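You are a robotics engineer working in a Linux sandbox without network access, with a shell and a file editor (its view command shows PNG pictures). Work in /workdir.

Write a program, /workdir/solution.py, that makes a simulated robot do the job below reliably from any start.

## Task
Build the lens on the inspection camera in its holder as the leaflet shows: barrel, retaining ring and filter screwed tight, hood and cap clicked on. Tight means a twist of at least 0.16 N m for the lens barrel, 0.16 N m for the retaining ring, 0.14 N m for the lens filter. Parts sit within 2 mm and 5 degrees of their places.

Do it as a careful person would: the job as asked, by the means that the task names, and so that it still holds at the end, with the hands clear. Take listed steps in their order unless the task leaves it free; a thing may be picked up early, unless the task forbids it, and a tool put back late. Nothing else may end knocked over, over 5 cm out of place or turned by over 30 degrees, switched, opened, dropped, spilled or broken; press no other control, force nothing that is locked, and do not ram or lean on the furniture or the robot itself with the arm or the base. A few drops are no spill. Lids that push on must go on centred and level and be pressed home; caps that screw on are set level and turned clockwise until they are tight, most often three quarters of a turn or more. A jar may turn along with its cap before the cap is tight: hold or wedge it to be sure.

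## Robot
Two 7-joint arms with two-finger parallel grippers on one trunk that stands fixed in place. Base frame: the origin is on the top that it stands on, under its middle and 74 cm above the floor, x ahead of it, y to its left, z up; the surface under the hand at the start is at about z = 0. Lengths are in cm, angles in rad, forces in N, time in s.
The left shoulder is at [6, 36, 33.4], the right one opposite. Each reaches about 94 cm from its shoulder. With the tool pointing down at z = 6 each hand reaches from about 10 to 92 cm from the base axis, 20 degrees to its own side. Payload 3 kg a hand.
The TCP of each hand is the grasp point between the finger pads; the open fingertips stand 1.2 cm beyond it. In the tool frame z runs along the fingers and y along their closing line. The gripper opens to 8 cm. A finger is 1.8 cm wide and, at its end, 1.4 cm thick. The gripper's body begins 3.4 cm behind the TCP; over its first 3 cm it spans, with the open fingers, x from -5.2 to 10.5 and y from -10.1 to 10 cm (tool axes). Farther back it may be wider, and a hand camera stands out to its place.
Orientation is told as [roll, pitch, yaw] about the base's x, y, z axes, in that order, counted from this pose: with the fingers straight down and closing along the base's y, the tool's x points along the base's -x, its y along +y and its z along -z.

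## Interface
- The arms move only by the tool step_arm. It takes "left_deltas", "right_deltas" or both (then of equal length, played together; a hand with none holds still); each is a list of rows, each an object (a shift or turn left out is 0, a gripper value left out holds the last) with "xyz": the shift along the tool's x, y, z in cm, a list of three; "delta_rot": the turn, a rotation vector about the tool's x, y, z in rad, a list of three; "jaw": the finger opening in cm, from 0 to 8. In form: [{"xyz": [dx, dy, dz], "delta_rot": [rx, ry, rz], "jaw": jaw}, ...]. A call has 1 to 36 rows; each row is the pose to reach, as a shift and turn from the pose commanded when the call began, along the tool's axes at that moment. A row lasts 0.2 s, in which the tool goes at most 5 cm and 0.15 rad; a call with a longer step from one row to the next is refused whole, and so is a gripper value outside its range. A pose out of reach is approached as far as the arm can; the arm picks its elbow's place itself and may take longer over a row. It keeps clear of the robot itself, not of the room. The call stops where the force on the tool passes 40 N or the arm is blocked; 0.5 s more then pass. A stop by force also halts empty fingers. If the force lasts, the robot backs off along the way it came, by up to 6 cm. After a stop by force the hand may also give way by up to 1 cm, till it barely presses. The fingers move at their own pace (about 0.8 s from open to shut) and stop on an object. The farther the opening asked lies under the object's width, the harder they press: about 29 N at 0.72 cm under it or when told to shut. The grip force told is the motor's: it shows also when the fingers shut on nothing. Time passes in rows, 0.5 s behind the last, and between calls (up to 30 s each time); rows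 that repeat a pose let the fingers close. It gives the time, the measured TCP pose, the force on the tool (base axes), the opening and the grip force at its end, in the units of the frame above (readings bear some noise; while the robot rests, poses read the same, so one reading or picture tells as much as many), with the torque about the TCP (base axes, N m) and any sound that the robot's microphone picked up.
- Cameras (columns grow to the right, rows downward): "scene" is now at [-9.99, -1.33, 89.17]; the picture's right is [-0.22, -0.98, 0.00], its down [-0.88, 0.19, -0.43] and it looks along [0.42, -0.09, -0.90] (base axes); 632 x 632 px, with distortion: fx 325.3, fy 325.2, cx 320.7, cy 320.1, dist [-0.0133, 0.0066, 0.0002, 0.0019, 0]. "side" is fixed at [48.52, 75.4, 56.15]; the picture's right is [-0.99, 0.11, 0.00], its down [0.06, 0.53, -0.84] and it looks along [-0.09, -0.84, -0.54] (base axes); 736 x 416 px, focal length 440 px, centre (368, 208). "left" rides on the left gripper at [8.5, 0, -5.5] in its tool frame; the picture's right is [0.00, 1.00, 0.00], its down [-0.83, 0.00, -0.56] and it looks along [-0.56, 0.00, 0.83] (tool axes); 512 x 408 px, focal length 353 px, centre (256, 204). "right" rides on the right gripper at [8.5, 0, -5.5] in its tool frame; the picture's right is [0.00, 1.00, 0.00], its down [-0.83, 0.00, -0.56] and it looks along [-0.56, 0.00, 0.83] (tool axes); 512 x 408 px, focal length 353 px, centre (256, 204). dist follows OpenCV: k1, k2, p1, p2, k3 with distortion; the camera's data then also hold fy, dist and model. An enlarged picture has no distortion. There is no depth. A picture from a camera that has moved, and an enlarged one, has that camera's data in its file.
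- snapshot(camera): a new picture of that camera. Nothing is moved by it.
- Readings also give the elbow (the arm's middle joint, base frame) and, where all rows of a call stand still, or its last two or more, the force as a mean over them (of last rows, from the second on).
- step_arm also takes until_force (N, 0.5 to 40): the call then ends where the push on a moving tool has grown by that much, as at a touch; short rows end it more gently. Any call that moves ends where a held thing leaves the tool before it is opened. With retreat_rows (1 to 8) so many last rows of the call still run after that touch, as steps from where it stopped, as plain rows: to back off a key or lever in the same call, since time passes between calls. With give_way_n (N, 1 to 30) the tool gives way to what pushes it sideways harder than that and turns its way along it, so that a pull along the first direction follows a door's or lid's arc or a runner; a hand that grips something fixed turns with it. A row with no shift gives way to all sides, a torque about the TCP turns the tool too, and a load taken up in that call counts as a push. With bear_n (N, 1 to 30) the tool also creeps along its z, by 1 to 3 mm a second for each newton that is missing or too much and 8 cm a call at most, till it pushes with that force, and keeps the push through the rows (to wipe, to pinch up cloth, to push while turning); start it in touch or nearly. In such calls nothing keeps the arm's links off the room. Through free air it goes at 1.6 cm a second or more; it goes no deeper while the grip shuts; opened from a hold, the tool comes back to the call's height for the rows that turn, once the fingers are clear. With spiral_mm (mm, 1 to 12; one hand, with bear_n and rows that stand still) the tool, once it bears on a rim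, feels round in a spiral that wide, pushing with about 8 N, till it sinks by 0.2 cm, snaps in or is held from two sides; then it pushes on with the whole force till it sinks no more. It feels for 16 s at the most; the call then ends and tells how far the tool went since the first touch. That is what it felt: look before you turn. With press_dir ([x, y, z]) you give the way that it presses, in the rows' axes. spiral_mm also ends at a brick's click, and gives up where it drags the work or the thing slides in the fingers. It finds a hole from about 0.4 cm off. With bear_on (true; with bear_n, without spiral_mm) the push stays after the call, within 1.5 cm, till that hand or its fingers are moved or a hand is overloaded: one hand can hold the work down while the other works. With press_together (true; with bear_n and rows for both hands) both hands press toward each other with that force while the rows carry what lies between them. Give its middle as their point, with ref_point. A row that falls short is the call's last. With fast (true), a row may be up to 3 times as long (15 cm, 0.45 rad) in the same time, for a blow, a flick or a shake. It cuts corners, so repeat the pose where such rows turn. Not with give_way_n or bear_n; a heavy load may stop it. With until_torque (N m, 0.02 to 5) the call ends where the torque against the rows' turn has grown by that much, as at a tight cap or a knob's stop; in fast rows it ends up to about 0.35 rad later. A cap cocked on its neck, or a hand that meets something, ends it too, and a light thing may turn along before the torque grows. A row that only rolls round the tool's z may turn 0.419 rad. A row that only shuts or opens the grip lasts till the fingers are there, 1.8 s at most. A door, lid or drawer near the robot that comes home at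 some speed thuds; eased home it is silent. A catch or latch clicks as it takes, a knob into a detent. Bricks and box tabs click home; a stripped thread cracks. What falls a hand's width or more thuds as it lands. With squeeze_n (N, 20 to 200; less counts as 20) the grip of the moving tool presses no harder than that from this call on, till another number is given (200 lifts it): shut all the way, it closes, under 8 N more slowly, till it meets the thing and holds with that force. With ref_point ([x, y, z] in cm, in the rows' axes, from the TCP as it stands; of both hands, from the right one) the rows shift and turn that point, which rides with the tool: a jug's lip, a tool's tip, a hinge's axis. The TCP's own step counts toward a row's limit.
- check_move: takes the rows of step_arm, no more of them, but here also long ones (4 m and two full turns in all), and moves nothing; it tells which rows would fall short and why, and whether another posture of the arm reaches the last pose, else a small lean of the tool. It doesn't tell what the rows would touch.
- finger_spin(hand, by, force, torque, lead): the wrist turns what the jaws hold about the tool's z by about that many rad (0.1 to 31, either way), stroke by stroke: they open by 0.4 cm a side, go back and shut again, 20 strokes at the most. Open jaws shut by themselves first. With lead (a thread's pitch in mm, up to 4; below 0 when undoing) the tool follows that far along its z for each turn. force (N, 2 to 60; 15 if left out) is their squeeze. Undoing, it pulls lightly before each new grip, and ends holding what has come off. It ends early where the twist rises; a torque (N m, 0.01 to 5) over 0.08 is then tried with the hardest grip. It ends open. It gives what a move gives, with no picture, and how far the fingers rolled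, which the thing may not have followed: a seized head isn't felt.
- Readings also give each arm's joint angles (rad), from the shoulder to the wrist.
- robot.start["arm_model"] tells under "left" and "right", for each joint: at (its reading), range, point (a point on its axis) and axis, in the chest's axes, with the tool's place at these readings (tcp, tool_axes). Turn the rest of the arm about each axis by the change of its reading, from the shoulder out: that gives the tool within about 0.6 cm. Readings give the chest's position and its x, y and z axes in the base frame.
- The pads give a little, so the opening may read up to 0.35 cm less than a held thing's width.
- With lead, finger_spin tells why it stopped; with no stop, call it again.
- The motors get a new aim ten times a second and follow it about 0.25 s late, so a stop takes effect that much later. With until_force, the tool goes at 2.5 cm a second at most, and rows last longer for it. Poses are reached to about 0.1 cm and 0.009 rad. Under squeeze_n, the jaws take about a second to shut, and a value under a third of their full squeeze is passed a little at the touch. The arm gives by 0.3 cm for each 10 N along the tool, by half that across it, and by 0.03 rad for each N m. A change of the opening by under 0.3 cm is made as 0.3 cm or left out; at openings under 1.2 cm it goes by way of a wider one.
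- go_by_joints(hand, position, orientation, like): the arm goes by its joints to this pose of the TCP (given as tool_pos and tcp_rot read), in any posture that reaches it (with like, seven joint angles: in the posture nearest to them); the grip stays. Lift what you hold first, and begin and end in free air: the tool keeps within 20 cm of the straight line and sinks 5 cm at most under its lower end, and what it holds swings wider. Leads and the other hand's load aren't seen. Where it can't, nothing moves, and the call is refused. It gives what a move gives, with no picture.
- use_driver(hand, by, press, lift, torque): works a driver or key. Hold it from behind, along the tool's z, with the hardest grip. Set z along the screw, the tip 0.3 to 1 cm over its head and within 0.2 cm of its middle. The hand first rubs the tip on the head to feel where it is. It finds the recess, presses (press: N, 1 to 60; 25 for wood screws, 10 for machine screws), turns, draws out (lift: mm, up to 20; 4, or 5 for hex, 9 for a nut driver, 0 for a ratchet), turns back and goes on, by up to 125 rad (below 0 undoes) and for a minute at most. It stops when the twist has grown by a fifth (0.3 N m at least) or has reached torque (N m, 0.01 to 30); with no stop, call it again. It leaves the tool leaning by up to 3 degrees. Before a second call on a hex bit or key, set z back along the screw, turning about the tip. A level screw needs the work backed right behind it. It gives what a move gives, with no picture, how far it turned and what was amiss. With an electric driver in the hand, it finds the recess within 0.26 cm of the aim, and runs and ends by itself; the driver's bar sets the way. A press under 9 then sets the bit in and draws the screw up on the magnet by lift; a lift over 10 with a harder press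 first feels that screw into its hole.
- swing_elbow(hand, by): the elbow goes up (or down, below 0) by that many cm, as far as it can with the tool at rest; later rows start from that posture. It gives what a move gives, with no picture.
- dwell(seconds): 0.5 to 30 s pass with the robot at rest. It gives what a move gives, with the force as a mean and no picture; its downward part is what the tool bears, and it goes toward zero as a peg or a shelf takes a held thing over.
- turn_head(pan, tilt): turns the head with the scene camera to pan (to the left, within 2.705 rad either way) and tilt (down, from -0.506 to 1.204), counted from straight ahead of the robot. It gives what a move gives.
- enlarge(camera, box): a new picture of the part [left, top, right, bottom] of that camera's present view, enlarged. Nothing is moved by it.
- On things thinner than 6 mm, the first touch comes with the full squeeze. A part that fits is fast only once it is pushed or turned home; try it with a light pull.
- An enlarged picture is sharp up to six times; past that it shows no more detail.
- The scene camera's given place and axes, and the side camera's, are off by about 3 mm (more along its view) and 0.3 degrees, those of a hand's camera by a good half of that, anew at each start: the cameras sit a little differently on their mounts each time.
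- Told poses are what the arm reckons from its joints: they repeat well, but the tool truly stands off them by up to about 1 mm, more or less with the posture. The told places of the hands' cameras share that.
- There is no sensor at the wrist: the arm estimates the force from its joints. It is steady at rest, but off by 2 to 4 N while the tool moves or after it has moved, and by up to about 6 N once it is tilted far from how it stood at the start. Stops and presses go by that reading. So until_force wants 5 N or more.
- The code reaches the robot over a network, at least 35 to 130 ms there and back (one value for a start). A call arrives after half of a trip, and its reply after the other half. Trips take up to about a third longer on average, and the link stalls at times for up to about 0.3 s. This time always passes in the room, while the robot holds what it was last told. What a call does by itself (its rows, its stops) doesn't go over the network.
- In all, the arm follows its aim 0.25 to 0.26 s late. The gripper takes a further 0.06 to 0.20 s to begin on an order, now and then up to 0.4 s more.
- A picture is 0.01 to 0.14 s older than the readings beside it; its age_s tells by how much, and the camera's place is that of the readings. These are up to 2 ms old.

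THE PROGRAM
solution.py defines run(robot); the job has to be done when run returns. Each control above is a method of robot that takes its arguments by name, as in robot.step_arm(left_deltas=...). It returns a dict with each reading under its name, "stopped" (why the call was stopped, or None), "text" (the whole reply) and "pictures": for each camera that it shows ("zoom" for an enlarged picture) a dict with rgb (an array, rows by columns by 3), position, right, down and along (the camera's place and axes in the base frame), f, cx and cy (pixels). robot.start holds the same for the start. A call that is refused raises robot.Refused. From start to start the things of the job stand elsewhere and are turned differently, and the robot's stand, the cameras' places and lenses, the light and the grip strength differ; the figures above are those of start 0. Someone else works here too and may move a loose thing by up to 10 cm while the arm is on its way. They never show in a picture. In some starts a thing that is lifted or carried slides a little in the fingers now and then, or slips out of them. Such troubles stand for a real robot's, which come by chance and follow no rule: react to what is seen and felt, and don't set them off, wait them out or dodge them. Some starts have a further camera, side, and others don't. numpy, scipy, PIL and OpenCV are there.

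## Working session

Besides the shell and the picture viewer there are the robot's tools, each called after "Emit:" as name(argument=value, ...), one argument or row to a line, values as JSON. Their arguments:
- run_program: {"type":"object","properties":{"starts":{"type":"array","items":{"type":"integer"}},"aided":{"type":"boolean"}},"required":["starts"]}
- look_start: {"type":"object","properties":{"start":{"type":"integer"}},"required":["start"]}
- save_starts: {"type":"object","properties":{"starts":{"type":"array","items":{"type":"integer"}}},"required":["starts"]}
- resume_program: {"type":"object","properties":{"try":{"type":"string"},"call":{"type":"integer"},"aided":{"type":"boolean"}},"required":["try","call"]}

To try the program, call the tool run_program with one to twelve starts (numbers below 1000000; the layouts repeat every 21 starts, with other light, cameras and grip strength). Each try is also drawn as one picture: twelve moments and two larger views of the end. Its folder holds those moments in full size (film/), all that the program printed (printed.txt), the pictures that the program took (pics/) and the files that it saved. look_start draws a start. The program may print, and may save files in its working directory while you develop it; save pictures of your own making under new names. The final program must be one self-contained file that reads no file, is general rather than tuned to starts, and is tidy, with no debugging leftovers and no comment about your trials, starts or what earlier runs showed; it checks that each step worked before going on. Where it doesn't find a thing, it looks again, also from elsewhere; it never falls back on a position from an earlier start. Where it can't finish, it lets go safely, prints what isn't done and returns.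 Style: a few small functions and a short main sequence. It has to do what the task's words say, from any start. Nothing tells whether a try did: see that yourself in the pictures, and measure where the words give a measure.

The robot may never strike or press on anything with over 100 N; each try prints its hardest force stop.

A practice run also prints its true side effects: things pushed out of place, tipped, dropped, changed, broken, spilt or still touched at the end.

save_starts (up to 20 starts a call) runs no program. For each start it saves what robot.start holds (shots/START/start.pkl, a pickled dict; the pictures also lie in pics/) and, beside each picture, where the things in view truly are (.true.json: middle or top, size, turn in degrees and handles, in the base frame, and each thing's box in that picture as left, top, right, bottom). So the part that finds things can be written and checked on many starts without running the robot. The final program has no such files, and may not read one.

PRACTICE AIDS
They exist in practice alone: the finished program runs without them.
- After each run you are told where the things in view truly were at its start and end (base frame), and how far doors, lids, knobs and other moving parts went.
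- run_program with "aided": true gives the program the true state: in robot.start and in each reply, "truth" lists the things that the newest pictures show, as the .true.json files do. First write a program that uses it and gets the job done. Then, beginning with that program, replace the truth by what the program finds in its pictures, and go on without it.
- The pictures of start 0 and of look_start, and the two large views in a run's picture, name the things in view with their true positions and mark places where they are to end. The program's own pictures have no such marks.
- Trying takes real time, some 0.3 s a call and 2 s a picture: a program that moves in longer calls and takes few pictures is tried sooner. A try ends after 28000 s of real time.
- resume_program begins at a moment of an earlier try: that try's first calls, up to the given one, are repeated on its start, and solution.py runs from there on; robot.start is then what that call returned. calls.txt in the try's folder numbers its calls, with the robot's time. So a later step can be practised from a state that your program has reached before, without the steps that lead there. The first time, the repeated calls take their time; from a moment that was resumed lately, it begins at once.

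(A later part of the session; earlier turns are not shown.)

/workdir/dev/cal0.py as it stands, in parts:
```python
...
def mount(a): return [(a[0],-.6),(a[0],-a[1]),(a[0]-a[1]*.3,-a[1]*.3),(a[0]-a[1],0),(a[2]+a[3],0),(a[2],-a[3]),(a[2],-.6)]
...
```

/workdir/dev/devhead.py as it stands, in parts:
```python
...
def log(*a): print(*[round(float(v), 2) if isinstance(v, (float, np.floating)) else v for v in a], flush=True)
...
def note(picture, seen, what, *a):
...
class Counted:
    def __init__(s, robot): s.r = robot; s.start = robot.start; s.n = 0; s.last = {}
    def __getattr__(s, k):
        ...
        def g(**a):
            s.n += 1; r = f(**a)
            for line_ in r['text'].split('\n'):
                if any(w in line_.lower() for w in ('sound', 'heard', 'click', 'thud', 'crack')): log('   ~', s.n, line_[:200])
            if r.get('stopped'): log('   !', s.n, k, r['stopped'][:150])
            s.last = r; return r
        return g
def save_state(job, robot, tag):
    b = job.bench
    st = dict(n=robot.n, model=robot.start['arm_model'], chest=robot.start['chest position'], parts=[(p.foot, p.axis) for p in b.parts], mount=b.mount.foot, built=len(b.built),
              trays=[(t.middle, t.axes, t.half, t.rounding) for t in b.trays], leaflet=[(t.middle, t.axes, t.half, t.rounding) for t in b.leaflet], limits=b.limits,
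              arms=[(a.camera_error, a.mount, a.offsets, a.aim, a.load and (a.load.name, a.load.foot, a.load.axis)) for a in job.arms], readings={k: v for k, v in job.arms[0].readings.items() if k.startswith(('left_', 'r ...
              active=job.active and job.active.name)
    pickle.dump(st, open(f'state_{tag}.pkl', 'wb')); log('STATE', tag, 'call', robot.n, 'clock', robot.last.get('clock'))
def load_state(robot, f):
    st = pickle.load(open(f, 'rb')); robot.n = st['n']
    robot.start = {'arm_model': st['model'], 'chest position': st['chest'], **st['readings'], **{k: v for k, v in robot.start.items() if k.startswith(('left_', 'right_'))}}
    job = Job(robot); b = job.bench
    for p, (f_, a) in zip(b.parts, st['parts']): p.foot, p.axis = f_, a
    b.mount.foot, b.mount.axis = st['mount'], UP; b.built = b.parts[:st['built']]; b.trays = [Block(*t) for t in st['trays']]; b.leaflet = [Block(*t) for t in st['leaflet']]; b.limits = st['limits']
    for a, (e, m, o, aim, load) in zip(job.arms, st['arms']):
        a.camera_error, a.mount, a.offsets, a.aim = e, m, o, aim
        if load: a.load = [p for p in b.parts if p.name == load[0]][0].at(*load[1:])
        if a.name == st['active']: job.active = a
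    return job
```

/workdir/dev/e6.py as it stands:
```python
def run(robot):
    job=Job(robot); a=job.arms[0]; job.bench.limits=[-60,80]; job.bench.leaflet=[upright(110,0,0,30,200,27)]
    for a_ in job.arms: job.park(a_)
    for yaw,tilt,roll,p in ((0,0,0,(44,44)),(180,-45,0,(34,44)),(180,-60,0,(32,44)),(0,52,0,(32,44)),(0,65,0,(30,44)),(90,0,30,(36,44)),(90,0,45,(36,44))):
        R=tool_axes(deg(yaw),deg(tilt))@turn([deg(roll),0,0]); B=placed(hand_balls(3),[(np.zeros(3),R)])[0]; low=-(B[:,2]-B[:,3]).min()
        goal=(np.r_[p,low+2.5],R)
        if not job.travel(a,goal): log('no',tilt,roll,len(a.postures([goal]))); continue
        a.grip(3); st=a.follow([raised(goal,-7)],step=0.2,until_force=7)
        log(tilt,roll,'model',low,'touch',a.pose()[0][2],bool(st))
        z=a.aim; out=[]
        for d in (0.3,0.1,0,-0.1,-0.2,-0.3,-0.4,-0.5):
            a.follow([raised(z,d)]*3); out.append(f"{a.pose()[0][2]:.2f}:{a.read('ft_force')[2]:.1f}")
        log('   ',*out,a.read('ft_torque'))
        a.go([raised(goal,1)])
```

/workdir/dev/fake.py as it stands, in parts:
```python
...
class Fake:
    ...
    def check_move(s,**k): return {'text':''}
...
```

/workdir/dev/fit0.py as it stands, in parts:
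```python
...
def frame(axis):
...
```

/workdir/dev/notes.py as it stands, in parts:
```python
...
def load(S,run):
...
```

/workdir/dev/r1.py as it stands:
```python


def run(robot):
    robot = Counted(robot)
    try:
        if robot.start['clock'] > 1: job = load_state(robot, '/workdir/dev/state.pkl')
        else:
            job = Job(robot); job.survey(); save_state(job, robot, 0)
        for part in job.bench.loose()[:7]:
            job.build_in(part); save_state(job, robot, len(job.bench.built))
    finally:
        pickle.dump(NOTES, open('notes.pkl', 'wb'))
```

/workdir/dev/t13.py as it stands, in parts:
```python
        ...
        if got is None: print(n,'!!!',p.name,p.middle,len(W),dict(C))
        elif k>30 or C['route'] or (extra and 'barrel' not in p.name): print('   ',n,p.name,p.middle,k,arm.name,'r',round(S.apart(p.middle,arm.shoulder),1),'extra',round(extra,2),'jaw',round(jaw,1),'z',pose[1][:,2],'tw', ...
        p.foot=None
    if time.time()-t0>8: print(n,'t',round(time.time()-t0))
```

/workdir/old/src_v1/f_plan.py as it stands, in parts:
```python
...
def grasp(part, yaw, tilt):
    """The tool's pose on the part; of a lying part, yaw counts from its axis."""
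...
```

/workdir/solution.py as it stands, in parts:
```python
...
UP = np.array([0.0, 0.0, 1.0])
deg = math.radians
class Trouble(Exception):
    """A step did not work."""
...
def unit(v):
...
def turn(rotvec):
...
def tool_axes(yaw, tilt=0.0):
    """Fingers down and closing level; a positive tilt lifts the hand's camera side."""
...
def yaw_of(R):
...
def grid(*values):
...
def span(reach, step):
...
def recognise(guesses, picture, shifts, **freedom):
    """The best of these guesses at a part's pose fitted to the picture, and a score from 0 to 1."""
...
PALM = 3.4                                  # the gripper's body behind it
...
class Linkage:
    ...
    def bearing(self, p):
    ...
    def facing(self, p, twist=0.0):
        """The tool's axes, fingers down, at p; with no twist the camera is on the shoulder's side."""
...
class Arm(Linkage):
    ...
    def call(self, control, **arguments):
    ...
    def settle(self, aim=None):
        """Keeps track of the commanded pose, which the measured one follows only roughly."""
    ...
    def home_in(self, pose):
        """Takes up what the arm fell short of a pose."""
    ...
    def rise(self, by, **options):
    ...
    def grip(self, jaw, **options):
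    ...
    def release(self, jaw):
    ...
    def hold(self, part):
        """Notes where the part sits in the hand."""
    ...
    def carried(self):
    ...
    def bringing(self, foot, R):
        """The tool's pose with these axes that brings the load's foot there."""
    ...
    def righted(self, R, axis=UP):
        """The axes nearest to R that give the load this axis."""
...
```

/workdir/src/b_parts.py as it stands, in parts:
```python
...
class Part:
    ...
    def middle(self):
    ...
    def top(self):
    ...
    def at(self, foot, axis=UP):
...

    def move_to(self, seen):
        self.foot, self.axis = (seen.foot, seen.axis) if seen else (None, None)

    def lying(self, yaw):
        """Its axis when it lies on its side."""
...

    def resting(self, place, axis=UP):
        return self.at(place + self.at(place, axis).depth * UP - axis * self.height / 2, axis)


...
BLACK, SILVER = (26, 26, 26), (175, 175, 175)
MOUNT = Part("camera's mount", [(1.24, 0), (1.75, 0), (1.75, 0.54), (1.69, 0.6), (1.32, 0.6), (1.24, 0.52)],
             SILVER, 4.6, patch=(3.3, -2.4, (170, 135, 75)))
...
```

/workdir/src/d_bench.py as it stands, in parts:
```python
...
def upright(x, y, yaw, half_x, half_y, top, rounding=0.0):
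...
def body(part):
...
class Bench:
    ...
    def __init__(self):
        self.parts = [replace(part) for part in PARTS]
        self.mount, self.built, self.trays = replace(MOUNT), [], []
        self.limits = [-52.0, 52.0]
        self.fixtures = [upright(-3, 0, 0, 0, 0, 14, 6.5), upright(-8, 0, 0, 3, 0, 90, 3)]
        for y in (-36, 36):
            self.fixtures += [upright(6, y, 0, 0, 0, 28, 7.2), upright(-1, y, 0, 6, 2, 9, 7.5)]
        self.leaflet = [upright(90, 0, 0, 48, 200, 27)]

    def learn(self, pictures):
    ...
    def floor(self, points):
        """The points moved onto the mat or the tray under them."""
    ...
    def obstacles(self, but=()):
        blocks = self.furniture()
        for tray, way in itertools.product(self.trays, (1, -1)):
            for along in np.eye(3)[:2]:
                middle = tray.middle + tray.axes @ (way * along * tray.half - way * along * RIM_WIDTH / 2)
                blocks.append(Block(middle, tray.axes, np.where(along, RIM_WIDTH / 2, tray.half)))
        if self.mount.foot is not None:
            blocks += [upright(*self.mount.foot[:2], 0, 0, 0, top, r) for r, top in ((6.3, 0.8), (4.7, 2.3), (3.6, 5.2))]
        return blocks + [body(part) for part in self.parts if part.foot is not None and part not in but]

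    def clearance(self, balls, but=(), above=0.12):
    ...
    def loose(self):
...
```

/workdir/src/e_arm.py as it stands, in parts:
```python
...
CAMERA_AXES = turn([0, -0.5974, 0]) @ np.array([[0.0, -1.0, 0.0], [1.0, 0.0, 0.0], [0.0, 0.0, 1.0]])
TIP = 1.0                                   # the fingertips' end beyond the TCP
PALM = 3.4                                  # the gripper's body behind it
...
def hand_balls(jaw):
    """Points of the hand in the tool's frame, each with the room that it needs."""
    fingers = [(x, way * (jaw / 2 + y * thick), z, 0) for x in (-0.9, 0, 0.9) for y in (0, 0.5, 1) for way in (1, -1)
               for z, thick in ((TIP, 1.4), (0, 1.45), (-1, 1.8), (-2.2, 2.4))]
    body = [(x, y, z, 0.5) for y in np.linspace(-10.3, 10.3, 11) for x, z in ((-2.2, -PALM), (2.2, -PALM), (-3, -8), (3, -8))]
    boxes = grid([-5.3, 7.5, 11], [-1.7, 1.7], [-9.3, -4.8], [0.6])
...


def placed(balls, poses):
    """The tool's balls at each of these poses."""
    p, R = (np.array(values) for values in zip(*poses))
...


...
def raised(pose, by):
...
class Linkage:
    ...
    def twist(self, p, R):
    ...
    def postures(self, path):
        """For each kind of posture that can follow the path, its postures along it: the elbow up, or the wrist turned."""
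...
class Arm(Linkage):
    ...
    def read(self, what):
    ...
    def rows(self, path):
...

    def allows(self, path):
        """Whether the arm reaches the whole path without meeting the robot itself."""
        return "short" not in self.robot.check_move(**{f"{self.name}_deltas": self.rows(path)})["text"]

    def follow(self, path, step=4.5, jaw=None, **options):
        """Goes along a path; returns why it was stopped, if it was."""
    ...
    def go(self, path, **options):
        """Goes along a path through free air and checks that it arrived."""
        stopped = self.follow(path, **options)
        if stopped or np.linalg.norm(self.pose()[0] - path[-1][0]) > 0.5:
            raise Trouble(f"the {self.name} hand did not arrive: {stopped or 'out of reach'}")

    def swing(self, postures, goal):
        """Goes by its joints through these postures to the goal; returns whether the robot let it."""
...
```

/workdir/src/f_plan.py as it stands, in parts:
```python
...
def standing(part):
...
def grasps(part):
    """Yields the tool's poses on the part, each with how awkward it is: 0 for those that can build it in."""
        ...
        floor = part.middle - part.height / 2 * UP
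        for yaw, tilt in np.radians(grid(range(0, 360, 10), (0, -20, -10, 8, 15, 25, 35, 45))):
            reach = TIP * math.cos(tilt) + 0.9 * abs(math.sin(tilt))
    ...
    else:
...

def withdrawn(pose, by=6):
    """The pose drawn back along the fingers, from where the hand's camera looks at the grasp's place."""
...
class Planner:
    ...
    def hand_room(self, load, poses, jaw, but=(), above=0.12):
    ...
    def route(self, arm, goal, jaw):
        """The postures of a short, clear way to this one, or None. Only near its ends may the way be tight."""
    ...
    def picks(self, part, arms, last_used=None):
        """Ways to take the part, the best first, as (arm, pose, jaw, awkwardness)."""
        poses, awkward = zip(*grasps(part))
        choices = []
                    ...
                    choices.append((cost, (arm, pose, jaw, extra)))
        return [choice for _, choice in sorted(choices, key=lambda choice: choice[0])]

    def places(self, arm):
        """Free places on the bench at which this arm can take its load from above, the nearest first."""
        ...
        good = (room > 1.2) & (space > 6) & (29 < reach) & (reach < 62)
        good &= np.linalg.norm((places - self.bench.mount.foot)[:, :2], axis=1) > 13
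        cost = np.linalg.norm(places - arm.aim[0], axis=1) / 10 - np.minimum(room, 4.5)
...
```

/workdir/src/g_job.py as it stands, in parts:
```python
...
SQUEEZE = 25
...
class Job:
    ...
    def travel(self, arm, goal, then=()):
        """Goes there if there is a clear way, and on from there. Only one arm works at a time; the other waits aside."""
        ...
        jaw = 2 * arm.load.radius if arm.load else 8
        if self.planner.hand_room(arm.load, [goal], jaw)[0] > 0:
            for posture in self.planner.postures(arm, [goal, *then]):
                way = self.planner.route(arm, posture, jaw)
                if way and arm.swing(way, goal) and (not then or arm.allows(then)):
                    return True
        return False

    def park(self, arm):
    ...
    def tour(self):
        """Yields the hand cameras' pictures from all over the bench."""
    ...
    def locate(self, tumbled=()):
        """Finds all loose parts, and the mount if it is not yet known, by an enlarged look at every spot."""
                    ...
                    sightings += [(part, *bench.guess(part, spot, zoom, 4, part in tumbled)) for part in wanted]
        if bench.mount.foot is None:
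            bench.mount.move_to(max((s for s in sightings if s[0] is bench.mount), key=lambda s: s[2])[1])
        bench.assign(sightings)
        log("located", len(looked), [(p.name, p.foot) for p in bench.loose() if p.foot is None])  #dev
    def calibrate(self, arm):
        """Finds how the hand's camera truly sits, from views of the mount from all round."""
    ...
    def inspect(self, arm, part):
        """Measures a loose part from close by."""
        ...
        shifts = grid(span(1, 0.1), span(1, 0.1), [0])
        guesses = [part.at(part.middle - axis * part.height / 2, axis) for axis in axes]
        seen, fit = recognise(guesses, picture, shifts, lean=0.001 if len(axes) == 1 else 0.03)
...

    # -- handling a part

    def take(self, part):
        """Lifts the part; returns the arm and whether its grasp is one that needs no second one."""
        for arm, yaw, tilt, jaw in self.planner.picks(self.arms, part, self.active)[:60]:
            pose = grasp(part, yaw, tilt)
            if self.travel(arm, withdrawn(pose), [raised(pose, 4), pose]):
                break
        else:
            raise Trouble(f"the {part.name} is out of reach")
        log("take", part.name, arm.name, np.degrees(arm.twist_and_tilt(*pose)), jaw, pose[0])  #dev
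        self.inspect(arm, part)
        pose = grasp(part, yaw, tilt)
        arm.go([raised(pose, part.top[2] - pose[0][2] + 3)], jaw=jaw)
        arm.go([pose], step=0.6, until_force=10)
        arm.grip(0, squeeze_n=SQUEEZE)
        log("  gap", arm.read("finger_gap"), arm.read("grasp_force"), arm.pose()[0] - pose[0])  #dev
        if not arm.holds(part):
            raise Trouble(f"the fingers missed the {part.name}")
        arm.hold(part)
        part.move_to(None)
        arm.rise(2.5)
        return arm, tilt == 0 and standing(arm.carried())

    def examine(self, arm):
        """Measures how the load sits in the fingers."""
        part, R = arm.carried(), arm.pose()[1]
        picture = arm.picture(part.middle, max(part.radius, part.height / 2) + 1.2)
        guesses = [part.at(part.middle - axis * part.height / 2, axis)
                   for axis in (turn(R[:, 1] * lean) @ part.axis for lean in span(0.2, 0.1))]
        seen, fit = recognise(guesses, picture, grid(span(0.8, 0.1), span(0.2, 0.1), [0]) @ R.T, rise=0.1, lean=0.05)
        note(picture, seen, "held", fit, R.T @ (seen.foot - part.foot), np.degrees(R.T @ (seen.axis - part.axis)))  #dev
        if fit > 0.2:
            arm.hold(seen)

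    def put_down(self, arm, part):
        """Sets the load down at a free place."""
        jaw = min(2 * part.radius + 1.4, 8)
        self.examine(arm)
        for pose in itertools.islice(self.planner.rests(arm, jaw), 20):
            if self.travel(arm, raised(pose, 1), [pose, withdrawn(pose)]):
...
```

```bash
cd /workdir && sed -i 's/^TIP = 1.0 /TIP = 1.2 /' src/e_arm.py && python3 - <<'E'
s=open('/workdir/dev/e6.py').read()
s=s.replace("((0,0,0,(44,44)),","(").replace("(0.3,0.1,0,-0.1,-0.2,-0.3,-0.4,-0.5)","(0.1,-0.2)").replace("a.go([raised(goal,1)])","a.follow([raised(goal,1)])")
open('/workdir/dev/e6.py','w').write(s)
E
cat src/*.py dev/devhead.py dev/e6.py > solution.py
```

```text
(no output)
```

Emit:
run_program(
  starts=[0],
  aided=true,
)

```text
start 0: the program ran to its end; ended at 83 s after 46 calls; force stops 0; side effects: none; picture: runs/022_start0/film.png
truly, at the start (base frame, cm): rear lens cell middle [48.9, 31.8, 0.7], turned 146.0 degrees; short spacer middle [45.3, -12.6, 0.6], turned -172.0 degrees; second lens cell middle [9.9, -10.2, 0.8], turned -55.0 degrees; aperture stop middle [38.8, -8.2, 0.7], turned -129.0 degrees; third lens cell middle [19.1, -12.1, 0.7], turned -47.0 degrees; long spacer middle [13.6, 6.1, 0.9], turned 151.0 degrees; front lens cell middle [28.0, 22.9, 1.6], turned 147.0 degrees; iris ring middle [18.1, -42.0, 0.7], turned -3.0 degrees; scale ring middle [25.5, -50.3, 1.4], turned -52.0 degrees; focus ring middle [39.0, -23.7, 2.6], turned 153.0 degrees; lens barrel middle [36.6, -46.7, 3.0], turned -155.0 degrees; retaining ring middle [17.7, -22.2, 1.0], turned -25.0 degrees; lens filter middle [29.7, -58.9, 0.7], turned -177.0 degrees; lens hood middle [48.9, -39.8, 1.3], turned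 0.0 degrees; dust cap middle [32.4, 4.8, 1.5], turned 18.0 degrees; kit tray middle [32.0, -37.3, 0.9], turned -90.0 degrees
truly, at the end (base frame, cm): rear lens cell middle [48.9, 31.8, 0.7], turned 146.0 degrees; short spacer middle [45.3, -12.6, 0.6], turned -172.0 degrees; second lens cell middle [9.9, -10.2, 0.8], turned -55.0 degrees; aperture stop middle [38.8, -8.2, 0.7], turned -129.0 degrees; third lens cell middle [19.1, -12.1, 0.7], turned -47.0 degrees; long spacer middle [13.6, 6.1, 0.9], turned 151.0 degrees; front lens cell middle [28.0, 22.9, 1.6], turned 147.0 degrees; iris ring middle [18.1, -42.0, 0.7], turned -3.0 degrees; scale ring middle [25.5, -50.3, 1.4], turned -52.0 degrees; focus ring middle [39.0, -23.7, 2.6], turned 153.0 degrees; lens barrel middle [36.6, -46.7, 3.0], turned -155.0 degrees; retaining ring middle [17.7, -22.2, 1.0], turned -25.0 degrees; lens filter middle [29.7, -58.9, 0.7], turned -177.0 degrees; lens hood middle [48.9, -39.8, 1.3], turned 0.0 degrees; dust cap middle [32.4, 4.8, 1.5], turned 18.0 degrees; kit tray middle [32.0, 11.2, 0.9], turned -90.0 degrees
-45 0 model 4.98 touch 3.27 True
    3.39:0.3 3.17:5.3 [-0.01 -0.46  0.09]
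-60 0 model 7.73 touch 6.01 True
    6.11:0.2 5.85:5.0 [ 0.06 -0.48  0.1 ]
52 0 model 1.82 touch 1.46 True
    1.54:0.7 1.46:8.3 [-0.01  0.06  0.07]
65 0 model 3.37 touch 2.76 True
    2.84:-0.5 2.71:7.0 [ 0.06 -0.23 -0.34]
0 30 model 2.71 touch 2.52 True
    2.63:1.0 2.51:8.0 [-0.17  0.26 -0.17]
0 45 model 5.38 touch 4.15 True
    4.17:1.3 4.06:6.3 [-0.01  0.28  0.08]
```

```bash
cd /workdir && python3 - <<'E'
s=open('/workdir/src/e_arm.py').read()
a=s.index("    body = [(x, y"); b=s.index("def placed(")
s=s[:a]+'''    body = [(x, y, z, 0.5) for x, z in ((-2.1, -3.8), (2.1, -3.8), (-2.8, -8), (2.8, -8)) for y in np.linspace(-9.8, 9.8, 11)]
    boxes = [(x, y, z, 0.45) for x, front in ((-4.95, -5), (7, -5.8), (10.1, -5.9)) for y in (-1.8, 1.8) for z in (front, -9.3)]
    return np.array([*fingers, *body, *boxes, (5, 0, -7, 2.2), (0, 7, -13, 3.5), (0, -7, -13, 3.5)])


'''+s[b:]
s=s.replace('''    def allows(self, path):
        """Whether the arm reaches the whole path without meeting the robot itself."""
        return "short" not in self.robot.check_move(**{f"{self.name}_deltas": self.rows(path)})["text"]
''','''    def objections(self, path):
        return self.robot.check_move(**{f"{self.name}_deltas": self.rows(path)})["text"]
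''')
s=s.replace("path[-1][0]) > 0.5:","path[-1][0]) > 1:")
open('/workdir/src/e_arm.py','w').write(s)
s=open('/workdir/src/d_bench.py').read()
s=s.replace("upright(6, y, 0, 0, 0, 28, 7.2)","upright(6, y, 0, 0, 0, 28, 10.1)")
open('/workdir/src/d_bench.py','w').write(s)
s=open('/workdir/src/f_plan.py').read()
s=s.replace("(0, -20, -10, 8, 15, 25, 35, 45)","(0, -32, -25, -18, -10, 10, 20, 33, 45, 52)")
a=s.index("        poses, awkward = zip"); b=s.index("        return [choice for")
s=s[:a]+'''        centred, awkward = zip(*grasps(part))
        choices, width = [], 2 * part.radius
        for jaw, aside, fuss in ((width + 1.4, 0, 0), (width + 0.7, 0, 0.7), (8, 3.65 - part.radius, 2), (8, part.radius - 3.65, 2)):
            poses = [(p + aside * R[:, 1], R) for p, R in centred]
            rooms = np.min([self.hand_room(None, [raised(pose, by) for pose in poses], opening, [part])
                            for by, opening in ((0, width), (0, jaw), (2.5, jaw), (5, jaw))], 0)
            for arm, (pose, room, extra) in itertools.product(arms, zip(poses, rooms, awkward)):
                wrist = np.linalg.norm(pose[0] - 21 * pose[1][:, 2] - arm.shoulder)
                if room > 0.03 and 14 < wrist < 78:
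                    cost = extra + fuss + 2.5 * max(0, 0.9 - room) + 2 * (room < 0.15) + abs(arm.twist(*pose)) / 5
                    cost += wrist / 40 + (wrist < 33) + 0.2 * (arm is not last_used)
                    choices.append((cost, (arm, pose, jaw, extra)))
'''+s[b:]
open('/workdir/src/f_plan.py','w').write(s)
s=open('/workdir/src/g_job.py').read()
s=s.replace('''        if self.planner.hand_room(arm.load, [goal], jaw)[0] > 0:
            for posture in self.planner.postures(arm, [goal, *then]):
                way = self.planner.route(arm, posture, jaw)
                if way and arm.swing(way, goal) and (not then or arm.allows(then)):
                    return True
''','''        postures = self.planner.hand_room(arm.load, [goal], jaw)[0] > 0 and self.planner.postures(arm, [goal, *then])
        if postures and not any("no clear posture" in arm.objections([pose]) for pose in (goal, *then)):
            for posture in postures:
                way = self.planner.route(arm, posture, jaw)
                if way and arm.swing(way, goal) and not (then and "short" in arm.objections(then)):
                    return True
''')
open('/workdir/src/g_job.py','w').write(s)
s=open('/workdir/dev/t13.py').read()
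s=s.replace("'z',pose[1][:,2],","'n',len(W),'tilt',round(np.degrees(np.arctan2(pose[1][2,0],-pose[1][2,2]))),").replace("(extra and 'barrel' not in p.name)","(extra and 'barrel' not in p.name) or jaw==8 or extra>4").replace("if time.time()-t0>8","if time.time()-t0>25")
open('/workdir/dev/t13.py','w').write(s)
E
(python3 dev/t13.py 0 1 2 3 4 5 6 7 8 9 10 > /tmp/a.txt &  python3 dev/t13.py 11 12 13 14 15 16 17 18 19 20 > /tmp/b.txt; wait); cat /tmp/a.txt /tmp/b.txt
```

```text
    0 iris ring [ 18.1 -42.    0.7] 31 right r 13.5 extra 4.57 jaw 8 n 33 tilt 45 tw -0.5 q5 -0.2 {'ik': 31}
    0 scale ring [ 25.5 -50.3   1.4] 0 right r 24.2 extra 3.5 jaw 6.1 n 144 tilt 0 tw 0.1 q5 2.6 {}
    1 lens barrel [  8.74 -21.82   2.25] 8 right r 14.4 extra 6.24 jaw 8 n 10 tilt -15 tw 2.6 q5 -2.6 {'link': 4, 'ik': 3, 'route': 1}
2 !!! short spacer [18.  32.8  0.6] 2 {'link': 1, 'ik': 1}
    2 lens barrel [40.8  -7.22  3.05] 0 right r 45.1 extra 5.72 jaw 6.2 n 44 tilt 0 tw -0.1 q5 0.0 {}
    3 scale ring [  8.3 -20.7   0.6] 6 left r 56.7 extra 3.63 jaw 6.1 n 452 tilt -18 tw -0.6 q5 0.8 {'link': 6}
    4 aperture stop [55.6  24.    0.65] 0 left r 51.0 extra 3.63 jaw 4.8 n 134 tilt -18 tw -1.2 q5 0.8 {}
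    4 dust cap [38.6   8.5   1.45] 0 left r 42.6 extra 3.5 jaw 6.7 n 288 tilt 0 tw 0.0 q5 -0.0 {}
    5 long spacer [22.7 44.7  1.7] 0 left r 18.8 extra 0.0 jaw 8 n 203 tilt 0 tw -0.6 q5 2.6 {}
    5 dust cap [10.5  21.3   0.65] 2 right r 57.5 extra 3.35 jaw 6.7 n 326 tilt -10 tw -0.4 q5 0.2 {'link': 2}
    6 long spacer [19.6 43.6  0.9] 3 left r 15.6 extra 3.35 jaw 4.8 n 73 tilt -10 tw 2.6 q5 2.6 {'ik': 3}
    6 iris ring [  7.9 -18.8   0.7] 46 right r 17.3 extra 0.0 jaw 8 n 756 tilt 0 tw -2.5 q5 2.6 {'link': 30, 'ik': 16}
    6 scale ring [ 39.7 -31.7   1.4] 0 right r 34.0 extra 4.15 jaw 6.1 n 413 tilt 33 tw 1.2 q5 0.6 {}
    7 rear lens cell [19.7 27.7  0.7] 8 right r 65.2 extra 0.0 jaw 8 n 170 tilt 0 tw -1.6 q5 -0.0 {'link': 4, 'ik': 4}
    7 lens filter [ 15.4 -26.1   0.7] 0 left r 62.8 extra 4.12 jaw 6.2 n 104 tilt -32 tw -1.4 q5 0.8 {}
    8 lens barrel [ 14.82 -47.48   2.25] 5 right r 14.5 extra 6.24 jaw 6.2 n 15 tilt -15 tw -2.9 q5 2.6 {'ik': 5}
    9 short spacer [44.9 42.3  1.4] 0 left r 39.4 extra 0.0 jaw 8 n 314 tilt 0 tw 1.3 q5 0.0 {}
    9 second lens cell [17.7 42.2  0.8] 0 left r 13.2 extra 4.82 jaw 4.8 n 59 tilt 52 tw -0.3 q5 -0.1 {}
    9 lens barrel [ 28.9  -40.92   2.25] 0 right r 23.4 extra 4.15 jaw 6.2 n 234 tilt 45 tw -0.3 q5 -0.1 {}
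    10 aperture stop [ 5.8  23.2   0.65] 3 right r 59.2 extra 4.12 jaw 4.8 n 72 tilt -32 tw 0.2 q5 -2.0 {'link': 2, 'hand': 1}
    10 lens barrel [ 20.7  -48.15   2.25] 4 right r 19.1 extra 2.16 jaw 8 n 64 tilt 52 tw -1.0 q5 -0.5 {'ik': 4}
    11 second lens cell [24.6 34.5  1.6] 0 left r 18.7 extra 0.0 jaw 8 n 178 tilt 0 tw 3.1 q5 2.6 {}
    11 long spacer [ 5.  14.3  0.9] 11 left r 21.7 extra 0.0 jaw 4.8 n 1010 tilt 0 tw -0.5 q5 -2.6 {'link': 10, 'route': 1}
    11 lens filter [ 22.7 -37.4   0.7] 30 right r 16.8 extra 3.35 jaw 6.2 n 298 tilt -10 tw 2.9 q5 2.6 {'ik': 15, 'link': 15}
    12 short spacer [ 9.5 21.4  0.6] 2 right r 57.5 extra 3.63 jaw 4.8 n 412 tilt -18 tw -0.4 q5 0.7 {'link': 2}
    13 dust cap [26.6  20.1   1.45] 0 left r 26.0 extra 3.7 jaw 6.0 n 462 tilt 20 tw -0.0 q5 -0.0 {}
    14 iris ring [ 18.8 -44.1   0.7] 4 right r 15.1 extra 4.57 jaw 6.2 n 62 tilt 45 tw -0.6 q5 -0.2 {'ik': 4}
    15 front lens cell [ 8.6 19.9  0.8] 22 right r 56.0 extra 0.0 jaw 8 n 648 tilt 0 tw 0.1 q5 0.0 {'link': 14, 'ik': 8}
    16 third lens cell [22.  31.1  1.5] 11 left r 16.7 extra 0.0 jaw 8 n 321 tilt 0 tw -2.7 q5 2.6 {'ik': 6, 'link': 5}
    16 lens barrel [ 54.88 -30.03   2.25] 0 right r 49.2 extra 4.5 jaw 6.2 n 57 tilt -15 tw -0.8 q5 0.8 {}
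    16 dust cap [33.7  46.9   1.45] 0 left r 29.8 extra 4.15 jaw 6.7 n 319 tilt 33 tw 0.7 q5 0.3 {}
    17 third lens cell [24.1 -5.9  0.7] 0 right r 35.1 extra 3.5 jaw 4.8 n 360 tilt 0 tw 1.0 q5 0.0 {}
    18 scale ring [39.1 -9.9  1.4] 0 right r 42.2 extra 3.5 jaw 6.1 n 210 tilt 0 tw -0.0 q5 0.0 {}
    18 retaining ring [40.4 -1.8  1. ] 0 right r 48.5 extra 3.5 jaw 6.2 n 88 tilt 0 tw 0.1 q5 0.0 {}
    19 rear lens cell [37.3  2.2  0.7] 0 left r 46.1 extra 3.5 jaw 4.8 n 214 tilt 0 tw 0.6 q5 -0.0 {}
    19 aperture stop [18.5  28.3   0.65] 15 right r 65.5 extra 4.12 jaw 4.8 n 138 tilt -32 tw -1.2 q5 0.9 {'link': 10, 'ik': 5}
    20 short spacer [14.6 26.   0.6] 0 right r 62.6 extra 4.57 jaw 8 n 4 tilt 45 tw 1.8 q5 1.1 {}
    20 second lens cell [23.  36.4  0.8] 6 left r 17.0 extra 0.0 jaw 8 n 310 tilt 0 tw 2.5 q5 2.6 {'ik': 3, 'link': 3}
```

```bash
cd /workdir && cat >> src/f_plan.py <<'E'

    def within_reach(self, part, arms, awkward):
        """Whether the part can be taken with a grasp less awkward than that."""
        poses = [(arm, pose) for arm, pose, _, extra in self.picks(part, arms) if extra < awkward]
        return any(self.postures(arm, [withdrawn(pose), pose]) for arm, pose in poses[:30])

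    def rests(self, arm, jaw, awkward):
        """Yields poses that set the load down where it is better to take: standing if it can, else as it is."""
        holds = [arm.righted(arm.aim[1])] + [arm.righted(arm.aim[1], arm.load.settled(arm.carried().axis))] * (not standing(arm.carried()))
        for axes, place in itertools.product(holds, self.places(arm)[:120]):
            for twist in np.radians([0, -30, 30, -60, 60, -90, 90, -120, 120, -150, 150, 180]):
                R = turn(UP * (arm.bearing(place) + arm.side * twist - yaw_of(axes))) @ axes
                part = arm.load.resting(place, R @ arm.load.axis)
                pose = arm.bringing(part.foot, R)
                if self.hand_room(arm.load, [raised(pose, 0.25), withdrawn(pose)], jaw).min() > 0.6 and self.postures(arm, [pose]):
                    if self.within_reach(part, [arm], 0.1 if standing(part) else min(awkward, 2.5)):
                        yield pose
                    elif standing(part):
                        break
E
python3 - <<'E'
s=open('/workdir/src/f_plan.py').read()
s=s.replace("[:, :2], axis=1) > 13","[:, :2], axis=1) > 15")
open('/workdir/src/f_plan.py','w').write(s)
s=open('/workdir/src/b_parts.py').read()
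s=s.replace('''    def resting(self''','''    def settled(self, axis):
        """The axis nearest to this one with which it rests on the bench."""
        return np.sign(axis[2]) * UP if abs(axis[2]) > 0.7 else self.lying(math.atan2(axis[1], axis[0]))

    def resting(self''')
s=s.replace("[(1.24, 0), (1.75, 0), (1.75, 0.54), (1.69, 0.6), (1.32, 0.6), (1.24, 0.52)]","[(0, 0), (1.75, 0), (1.75, 0.54), (1.69, 0.6), (1.32, 0.6), (1.24, 0.52), (1.24, 0.1), (0, 0.1)]")
open('/workdir/src/b_parts.py','w').write(s)
s=open('/workdir/src/d_bench.py').read()
s=s.replace('''        if self.mount.foot is not None:
            blocks += [upright(*self.mount.foot[:2], 0, 0, 0, top, r) for r, top in ((6.3, 0.8), (4.7, 2.3), (3.6, 5.2))]
        return blocks + [body(part) for part in self.parts if part.foot is not None and part not in but]
''','''        if self.mount.foot is not None and self.mount not in but:
            lens = max(part.top[2] for part in (self.mount, *self.built))
            blocks += [upright(*self.mount.foot[:2], 0, 0, 0, top, r) for r, top in ((6.3, 0.8), (4.7, 2.3), (3.6, 5.2), (3, lens))]
        return blocks + [body(part) for part in self.loose() if part.foot is not None and part not in but]
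''')
open('/workdir/src/d_bench.py','w').write(s)
s=open('/workdir/src/g_job.py').read()
s=s.replace('''        if bench.mount.foot is None:
            bench.mount.move_to(max((s for s in sightings if s[0] is bench.mount), key=lambda s: s[2])[1])
''','''        if bench.mount.foot is None:
            bench.mount = replace(max((s for s in sightings if s[0] is bench.mount), key=lambda s: s[2])[1], patch=None)
''')
a=s.index("    # -- handling a part")
s=s[:a]+'''    # -- handling a part

    def take(self, part):
        """Lifts the part; returns the arm and how awkward its grasp is."""
        for arm, pose, jaw, awkward in self.planner.picks(part, self.arms, self.active)[:150]:
            if self.travel(arm, withdrawn(pose), [raised(pose, 3), pose]):
                break
        else:
            raise Trouble(f"the {part.name} is out of reach")
        log("take", part.name, arm.name, "twist", arm.twist(*pose), "z", pose[1][:, 2], "jaw", jaw, "awkward", awkward, pose[0], arm.read("joint angles"))  #dev
        expected = replace(part)
        arm.grip(8)
        self.inspect(arm, part)
        swung = turn(np.cross(expected.axis, part.axis) * UP)
        p, R = pose = part.middle + swung @ (pose[0] - expected.middle), swung @ pose[1]
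        arm.go([raised(pose, part.middle[2] + part.depth + 2.8 - p[2])], jaw=jaw)
        stopped = arm.follow([pose], step=0.6, until_force=10)
        arm.grip(0, squeeze_n=SQUEEZE)
        log("  gap", arm.read("finger_gap"), arm.read("grasp_force"), arm.pose()[0] - pose[0], stopped)  #dev
        if not arm.holds(part):
            raise Trouble(f"the fingers missed the {part.name}")
        arm.hold(part)
        arm.load = arm.load.centred()
        part.move_to(None)
        arm.rise(2.5)
        self.examine(arm)
        return arm, awkward

    def examine(self, arm):
        """Measures how the load sits in the fingers."""
        part, R = arm.carried(), arm.pose()[1]
        picture = arm.picture(part.middle, max(part.radius, part.height / 2) + 1.2)
        guesses = [part.turned(turn(R[:, 1] * lean) @ part.axis) for lean in span(0.2, 0.1)]
        seen, fit = recognise(guesses, picture, grid(span(0.8, 0.1), span(0.2, 0.1), [0]) @ R.T, rise=0.1, lean=0.05)
        note(picture, seen, "held", fit, R.T @ (seen.foot - part.foot), np.degrees(R.T @ (seen.axis - part.axis)))  #dev
        if fit > 0.2:
            arm.hold(seen)

    def put_down(self, arm, part, awkward):
        """Sets the load down at a free place."""
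        jaw = min(2 * part.radius + 1.4, 8)
        for pose in itertools.islice(self.planner.rests(arm, jaw, awkward), 20):
            if self.travel(arm, raised(pose, 1.5), [pose, withdrawn(pose)]):
                break
        else:
            raise Trouble(f"there is no room to set the {part.name} down")
        log("put down", arm.twist(*pose), pose[1][:, 2], pose[0])  #dev
        log("  ", arm.follow([raised(pose, -0.15)], step=0.15, until_force=6), arm.carried().foot)  #dev
        part.move_to(part.resting(self.bench.floor(arm.carried().middle), part.settled(arm.carried().axis)))
        arm.release(jaw)
        arm.go([withdrawn(arm.aim)], step=1.5)

    def fetch(self, part):
        """Takes the part standing and from above, setting it down on the way if that needs a new grasp."""
        for _ in range(5):
            arm, awkward = self.take(part)
            if not awkward:
                return arm
            self.put_down(arm, part, awkward)
        raise Trouble(f"the {part.name} cannot be taken from above")

    # -- building

    def bring(self, arm, part):
        """Carries the load beside the lens and measures both; returns the point that its foot has to pass."""
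        built = self.bench.built
        highest = max([self.bench.mount, *built], key=lambda other: other.top[2])
        highest = replace(highest, foot=np.r_[arm.mount[:2], highest.seat], among=[p for p in built if p is not highest])
        for twist in (0, -30, 30, -60, 60, -90, 90):
            R = arm.righted(arm.facing(highest.top, deg(twist)))
            over, home = (arm.bringing(np.r_[arm.mount[:2], z], R) for z in (highest.top[2] + 1.5, part.seat))
            if self.travel(arm, (over[0] - 5 * R[:, 0], R), [over, home]):
                break
        else:
            raise Trouble("the lens is out of reach")
        self.examine(arm)
        picture = arm.picture(highest.top, highest.radius + 1)
        seen, fit = recognise([highest], picture, grid(span(0.4, 0.05), span(0.4, 0.05), [0]))
        note(picture, seen, "top", fit, seen.top - highest.top)  #dev
        if fit < 0.15:
            raise Trouble(f"the {highest.name} is not to be seen on top")
        return seen.top + np.clip(highest.top - seen.top, -0.03, 0.03)

    def lower(self, arm, part, entry):
        """Lowers the load through the entry till it sits or the palm is down on the lens."""
        R = arm.righted(arm.aim[1])
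        start = arm.bringing(entry + 0.25 * UP, R)
        arm.go([raised(start, 1.2), start], step=1)
        arm.home_in(start)
        lowest = max(part.seat - 0.2, entry[2] + 0.4 - PALM - arm.load.foot[2])
        stopped = arm.follow([raised(arm.aim, lowest - arm.carried().foot[2])], step=0.15, until_force=7)
        log("  lowered", arm.carried().foot - [*entry[:2], part.seat], bool(stopped), arm.read("ft_force"))  #dev

    def verify(self, arm, part):
        """Checks from close by that the part sits in its place."""
        built = replace(part, foot=np.r_[arm.mount[:2], part.seat], axis=UP, among=self.bench.built)
        picture = arm.picture(built.middle, max(part.radius, part.height / 2) + 1)
        seen, fit = recognise([built], picture, grid(span(0.1, 0.1), span(0.1, 0.1), span(1.5, 0.1)), rise=0.1, lean=0.03)
        note(picture, seen, "verify", fit, seen.foot - built.foot, np.degrees(seen.axis[:2]))  #dev
        part.move_to(built)
        self.bench.built.append(part)

    def build_in(self, part):
        arm = self.fetch(part)
        entry = self.bring(arm, part)
        self.lower(arm, part, entry)
        if part.joint != "set": raise Trouble("stop here")  #dev
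        arm.release(2 * part.radius + 1.4)
        arm.rise(max(entry[2], part.seat + part.height) + 3.5 - arm.aim[0][2], jaw=8)
        self.verify(arm, part)

    def survey(self):
        for arm in self.arms:
            self.park(arm)
        self.bench.learn([picture for _, picture in self.tour()])
        self.locate()
        for arm in sorted(self.arms, key=lambda arm: arm is not self.active):
            self.calibrate(arm)
'''
s=s.replace("guesses = [part.at(part.middle - axis * part.height / 2, axis) for axis in axes]","guesses = [part.turned(axis) for axis in axes]")
open('/workdir/src/g_job.py','w').write(s)
s=open('/workdir/src/b_parts.py').read()
s=s.replace('''    def move_to(self''','''    def turned(self, axis):
        return self.at(self.middle - axis * self.height / 2, axis)

    def centred(self):
        """As the closing fingers leave it, in the tool's frame."""
        return self.at(self.foot * [1, 0, 1], unit(self.axis * [1, 0, 1]))

    def move_to(self''')
open('/workdir/src/b_parts.py','w').write(s)
s=open('/workdir/dev/r1.py').read()
s=s.replace("for part in job.bench.loose()[:7]:","for part in job.bench.loose():").replace("    finally:\n","    finally:\n        save_state(job, robot, 'end')\n")
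open('/workdir/dev/r1.py','w').write(s)
s=open('/workdir/dev/devhead.py').read()
s=s.replace("b.mount.foot, b.mount.axis = st['mount'], UP;","b.mount.foot, b.mount.axis, b.mount.patch = st['mount'], UP, None;")
s=s.replace("s.last = r; return r","s.last = r; s.clock = r.get('clock', s.clock); return r").replace("s.last = {}","s.last = {}; s.clock = 0").replace("robot.last.get('clock')","robot.clock")
s=s.replace("s.n += 1; r = f(**a)","r = f(**a); s.n += 1")
open('/workdir/dev/devhead.py','w').write(s)
E
cat src/*.py dev/devhead.py dev/r1.py > solution.py
```

```text
(no output)
```

Emit:
run_program(
  starts=[0],
)

```text
start 0: the program crashed; ended at 256 s after 300 calls; force stops 0; side effects: optic second is still touched; picture: runs/023_start0/film.png
truly, at the start (base frame, cm): rear lens cell middle [48.9, 31.8, 0.7], turned 146.0 degrees; short spacer middle [45.3, -12.6, 0.6], turned -172.0 degrees; second lens cell middle [9.9, -10.2, 0.8], turned -55.0 degrees; aperture stop middle [38.8, -8.2, 0.7], turned -129.0 degrees; third lens cell middle [19.1, -12.1, 0.7], turned -47.0 degrees; long spacer middle [13.6, 6.1, 0.9], turned 151.0 degrees; front lens cell middle [28.0, 22.9, 1.6], turned 147.0 degrees; iris ring middle [18.1, -42.0, 0.7], turned -3.0 degrees; scale ring middle [25.5, -50.3, 1.4], turned -52.0 degrees; focus ring middle [39.0, -23.7, 2.6], turned 153.0 degrees; lens barrel middle [36.6, -46.7, 3.0], turned -155.0 degrees; retaining ring middle [17.7, -22.2, 1.0], turned -25.0 degrees; lens filter middle [29.7, -58.9, 0.7], turned -177.0 degrees; lens hood middle [48.9, -39.8, 1.3], turned 0.0 degrees; dust cap middle [32.4, 4.8, 1.5], turned 18.0 degrees; kit tray middle [32.0, -37.3, 0.9], turned -90.0 degrees
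truly, at the end (base frame, cm): rear lens cell middle [30.8, -12.8, 5.5], turned 92.0 degrees; short spacer middle [30.8, -12.8, 6.4], turned -149.0 degrees; second lens cell middle [9.9, -10.3, 6.3], turned -55.0 degrees; aperture stop middle [38.8, -8.2, 0.7], turned -129.0 degrees; third lens cell middle [19.1, -12.1, 0.7], turned -47.0 degrees; long spacer middle [13.6, 6.1, 0.9], turned 151.0 degrees; front lens cell middle [28.0, 22.9, 1.6], turned 147.0 degrees; iris ring middle [18.1, -42.0, 0.7], turned -3.0 degrees; scale ring middle [25.5, -50.3, 1.4], turned -52.0 degrees; focus ring middle [39.0, -23.7, 2.6], turned 153.0 degrees; lens barrel middle [36.6, -46.7, 3.0], turned -155.0 degrees; retaining ring middle [17.7, -22.2, 1.0], turned -25.0 degrees; lens filter middle [29.7, -58.9, 0.7], turned -177.0 degrees; lens hood middle [48.9, -39.8, 1.3], turned 0.0 degrees; dust cap middle [32.4, 4.8, 1.5], turned 18.0 degrees; inspection camera middle [30.8, -12.8, 3.0], turned -90.0 degrees
ward 0.0 [ 45.41 -12.46   1.8 ] [0.53 0.22 0.01 2.53 0.   0.39 0.19]
  [17] inspect short spacer 0.68 [-0.16 -0.08  0.  ]
  gap 3.25 22.7 [ 0.    0.   -0.02] None
  [18] held short spacer 0.71 [-0.    0.04 -0.  ] [ 0.14 -0.56  0.  ]
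  [19] held short spacer 0.7 [ 0.04 -0.01 -0.07] [-0.23  0.26 -0.  ]
  [20] top rear lens cell 0.86 [-0.01 -0.02 -0.  ]
  miss [-0.05 -0.63  0.  ]
  miss [-0.05 -0.73 -0.  ]
  miss [0.15 0.27 0.  ]
   ! 248 step_arm stopped in row 6 (right hand): the force on the tool changed by as much as was asked; the commanded pose now lies on the row's line, as far along as t
  lowered [ 0.03 -0.01  0.04] True [-1.1  0.5  0.2]
  [21] verify short spacer 0.71 [ 0.04 -0.01  0.05] [-0.2  -0.68]
STATE 2 call 251 clock 228.6
take second lens cell right twist -0.16 z [ 0.  0. -1.] jaw 4.8 awkward 0.0 [ 10.18 -10.52   1.8 ] [ 0.54  0.27  1.04  2.67  2.52 -0.4  -2.56]
  [22] inspect second lens cell 0.81 [-0.29  0.34  0.  ]
  gap 3.32 23.0 [0.01 0.09 0.01] None
  [23] held second lens cell 0.78 [ 0.06  0.01 -0.04] [-0.06 -0.55  0.  ]
  refused [25.46 -1.68  7.47] [ 0.65  0.22  0.56  2.74  1.06 -0.04 -1.05]
  refused [34.29 -7.82 10.63] [ 0.37  0.08  0.55  2.76  1.08  0.07 -1.08]
  refused [34.29 -7.82 10.63] [ 0.37  0.08  0.55  2.76  1.08  0.07 -1.08]
  refused [34.29 -7.82 10.63] [ 0.37  0.08  0.55  2.76  1.08  0.07 -1.08]
  refused [35.05 -8.6  10.63] [ 0.35  0.08  0.55  2.76  1.08  0.07 -1.08]
  refused [35.05 -8.6  10.63] [ 0.35  0.08  0.55  2.76  1.08  0.07 -1.08]
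  refused [23.12 -3.38  7.91] [ 0.73  0.16  0.55  2.82  1.08 -0.06 -1.78]
  refused [23.13 -3.41  7.91] [ 0.73  0.16  0.55  2.82  1.08 -0.07 -1.78]
  refused [23.13 -3.4   7.91] [ 0.73  0.16  0.55  2.82  1.08 -0.06 -1.78]
  refused [35.44 -9.03 10.63] [ 0.33  0.08  0.55  2.76  1.08  0.07 -1.08]
  refused [35.44 -9.03 10.63] [ 0.33  0.08  0.55  2.76  1.08  0.07 -1.08]
STATE end call 289 clock 247.3
Traceback (most recent call last):
  File "solution.py", line 1205, in run
    job.build_in(part); save_state(job, robot, len(job.bench.built))
    ~~~~~~~~~~~~^^^^^^
  File "solution.py", line 1141, in build_in
    entry = self.bring(arm, part)
  File "solution.py", line 1111, in bring
    raise Trouble("the lens is out of reach")
<run_path>.Trouble: the lens is out of reach
```

```bash
cd /workdir && tail -52 runs/023_start0/calls.txt | cut -c1-170 | head -30; grep -m1 '!' runs/023_start0/printed.txt; sed -i 's/r = f(\*\*a); s.n += 1/s.n += 1; r = f(**a)/' dev/devhead.py
```

```text
238 217.8 s check_move
239 218.0 s check_move
240 219.3 s go_by_joints
241 219.5 s check_move
242 219.6 s enlarge
243 219.8 s enlarge
244 221.9 s step_arm
245 222.8 s step_arm
246 223.6 s step_arm
247 224.4 s step_arm
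248 226.3 s step_arm
249 227.6 s step_arm
250 228.6 s step_arm
251 228.8 s enlarge
252 229.6 s check_move
253 231.8 s go_by_joints
254 232.0 s check_move
255 232.2 s check_move
256 232.3 s check_move
257 234.4 s go_by_joints
258 236.4 s go_by_joints
259 238.4 s go_by_joints
260 238.5 s check_move
261 239.4 s step_arm
262 239.6 s enlarge
263 240.8 s step_arm
264 242.5 s step_arm
265 243.9 s step_arm
266 245.0 s step_arm
267 245.1 s enlarge
   ! 218 step_arm stopped in row 6 (left hand): the force on the tool changed by as much as was asked; the commanded pose now lies on the row's line, as far along as th
```

```bash
cd /workdir && sed -n 268,292p runs/023_start0/calls.txt | cut -c1-100 | tr '\n' ';'; cp runs/023_start0/state_end.pkl dev/state.pkl; sed -i 's/r\[.stopped.\]\[:150\]/r["stopped"][20:330]/' dev/devhead.py
cat > dev/e7.py <<'E'

def run(robot):
    robot = Counted(robot); job = load_state(robot, '/workdir/dev/state.pkl'); a=job.arms[1]; a.settle()
    j0=a.read('joint angles'); log(j0,a.pose()[0])
    def jump(j):
        j=np.array(j); (p,R),=a.poses(j[None])
        t=a.objections([(p,R)])
        try:
            a.call('go_by_joints',hand='right',position=list(p),orientation=list(Rotation.from_matrix(R@tool_axes(0).T).as_euler('xyz')),like=list(j)); a.settle(); log('ok',j,p,a.read('joint angles'),robot.clock); return True
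        except robot.Refused as e: log('refused',j,p,str(e)[:300],'|',t[-200:])
    g=np.array([ 0.37,0.08,0.55,2.76,1.08,0.07,-1.08])
    for f in (1,.8,.6,.4,.2):
        if jump(j0+(g-j0)*f): break
    for f in (.4,.6,.8,1): jump(j0+(g-j0)*f)
E
cat src/*.py dev/devhead.py dev/e7.py > solution.py
```

```text
268 245.3 s check_move;269 245.4 s check_move;270 245.6 s check_move;271 247.3 s go_by_joints;272 248.3 s check_move;273 248.5 s check_move;274 248.6 s check_move;275 249.8 s check_move;276 250.0 s check_move;277 250.1 s check_move;278 251.1 s check_move;279 251.3 s check_move;280 251.4 s check_move;281 252.6 s check_move;282 252.8 s check_move;283 252.9 s check_move;284 253.6 s check_move;285 253.8 s check_move;286 253.9 s check_move;287 255.0 s check_move;288 255.2 s check_move;289 255.3 s check_move;
```

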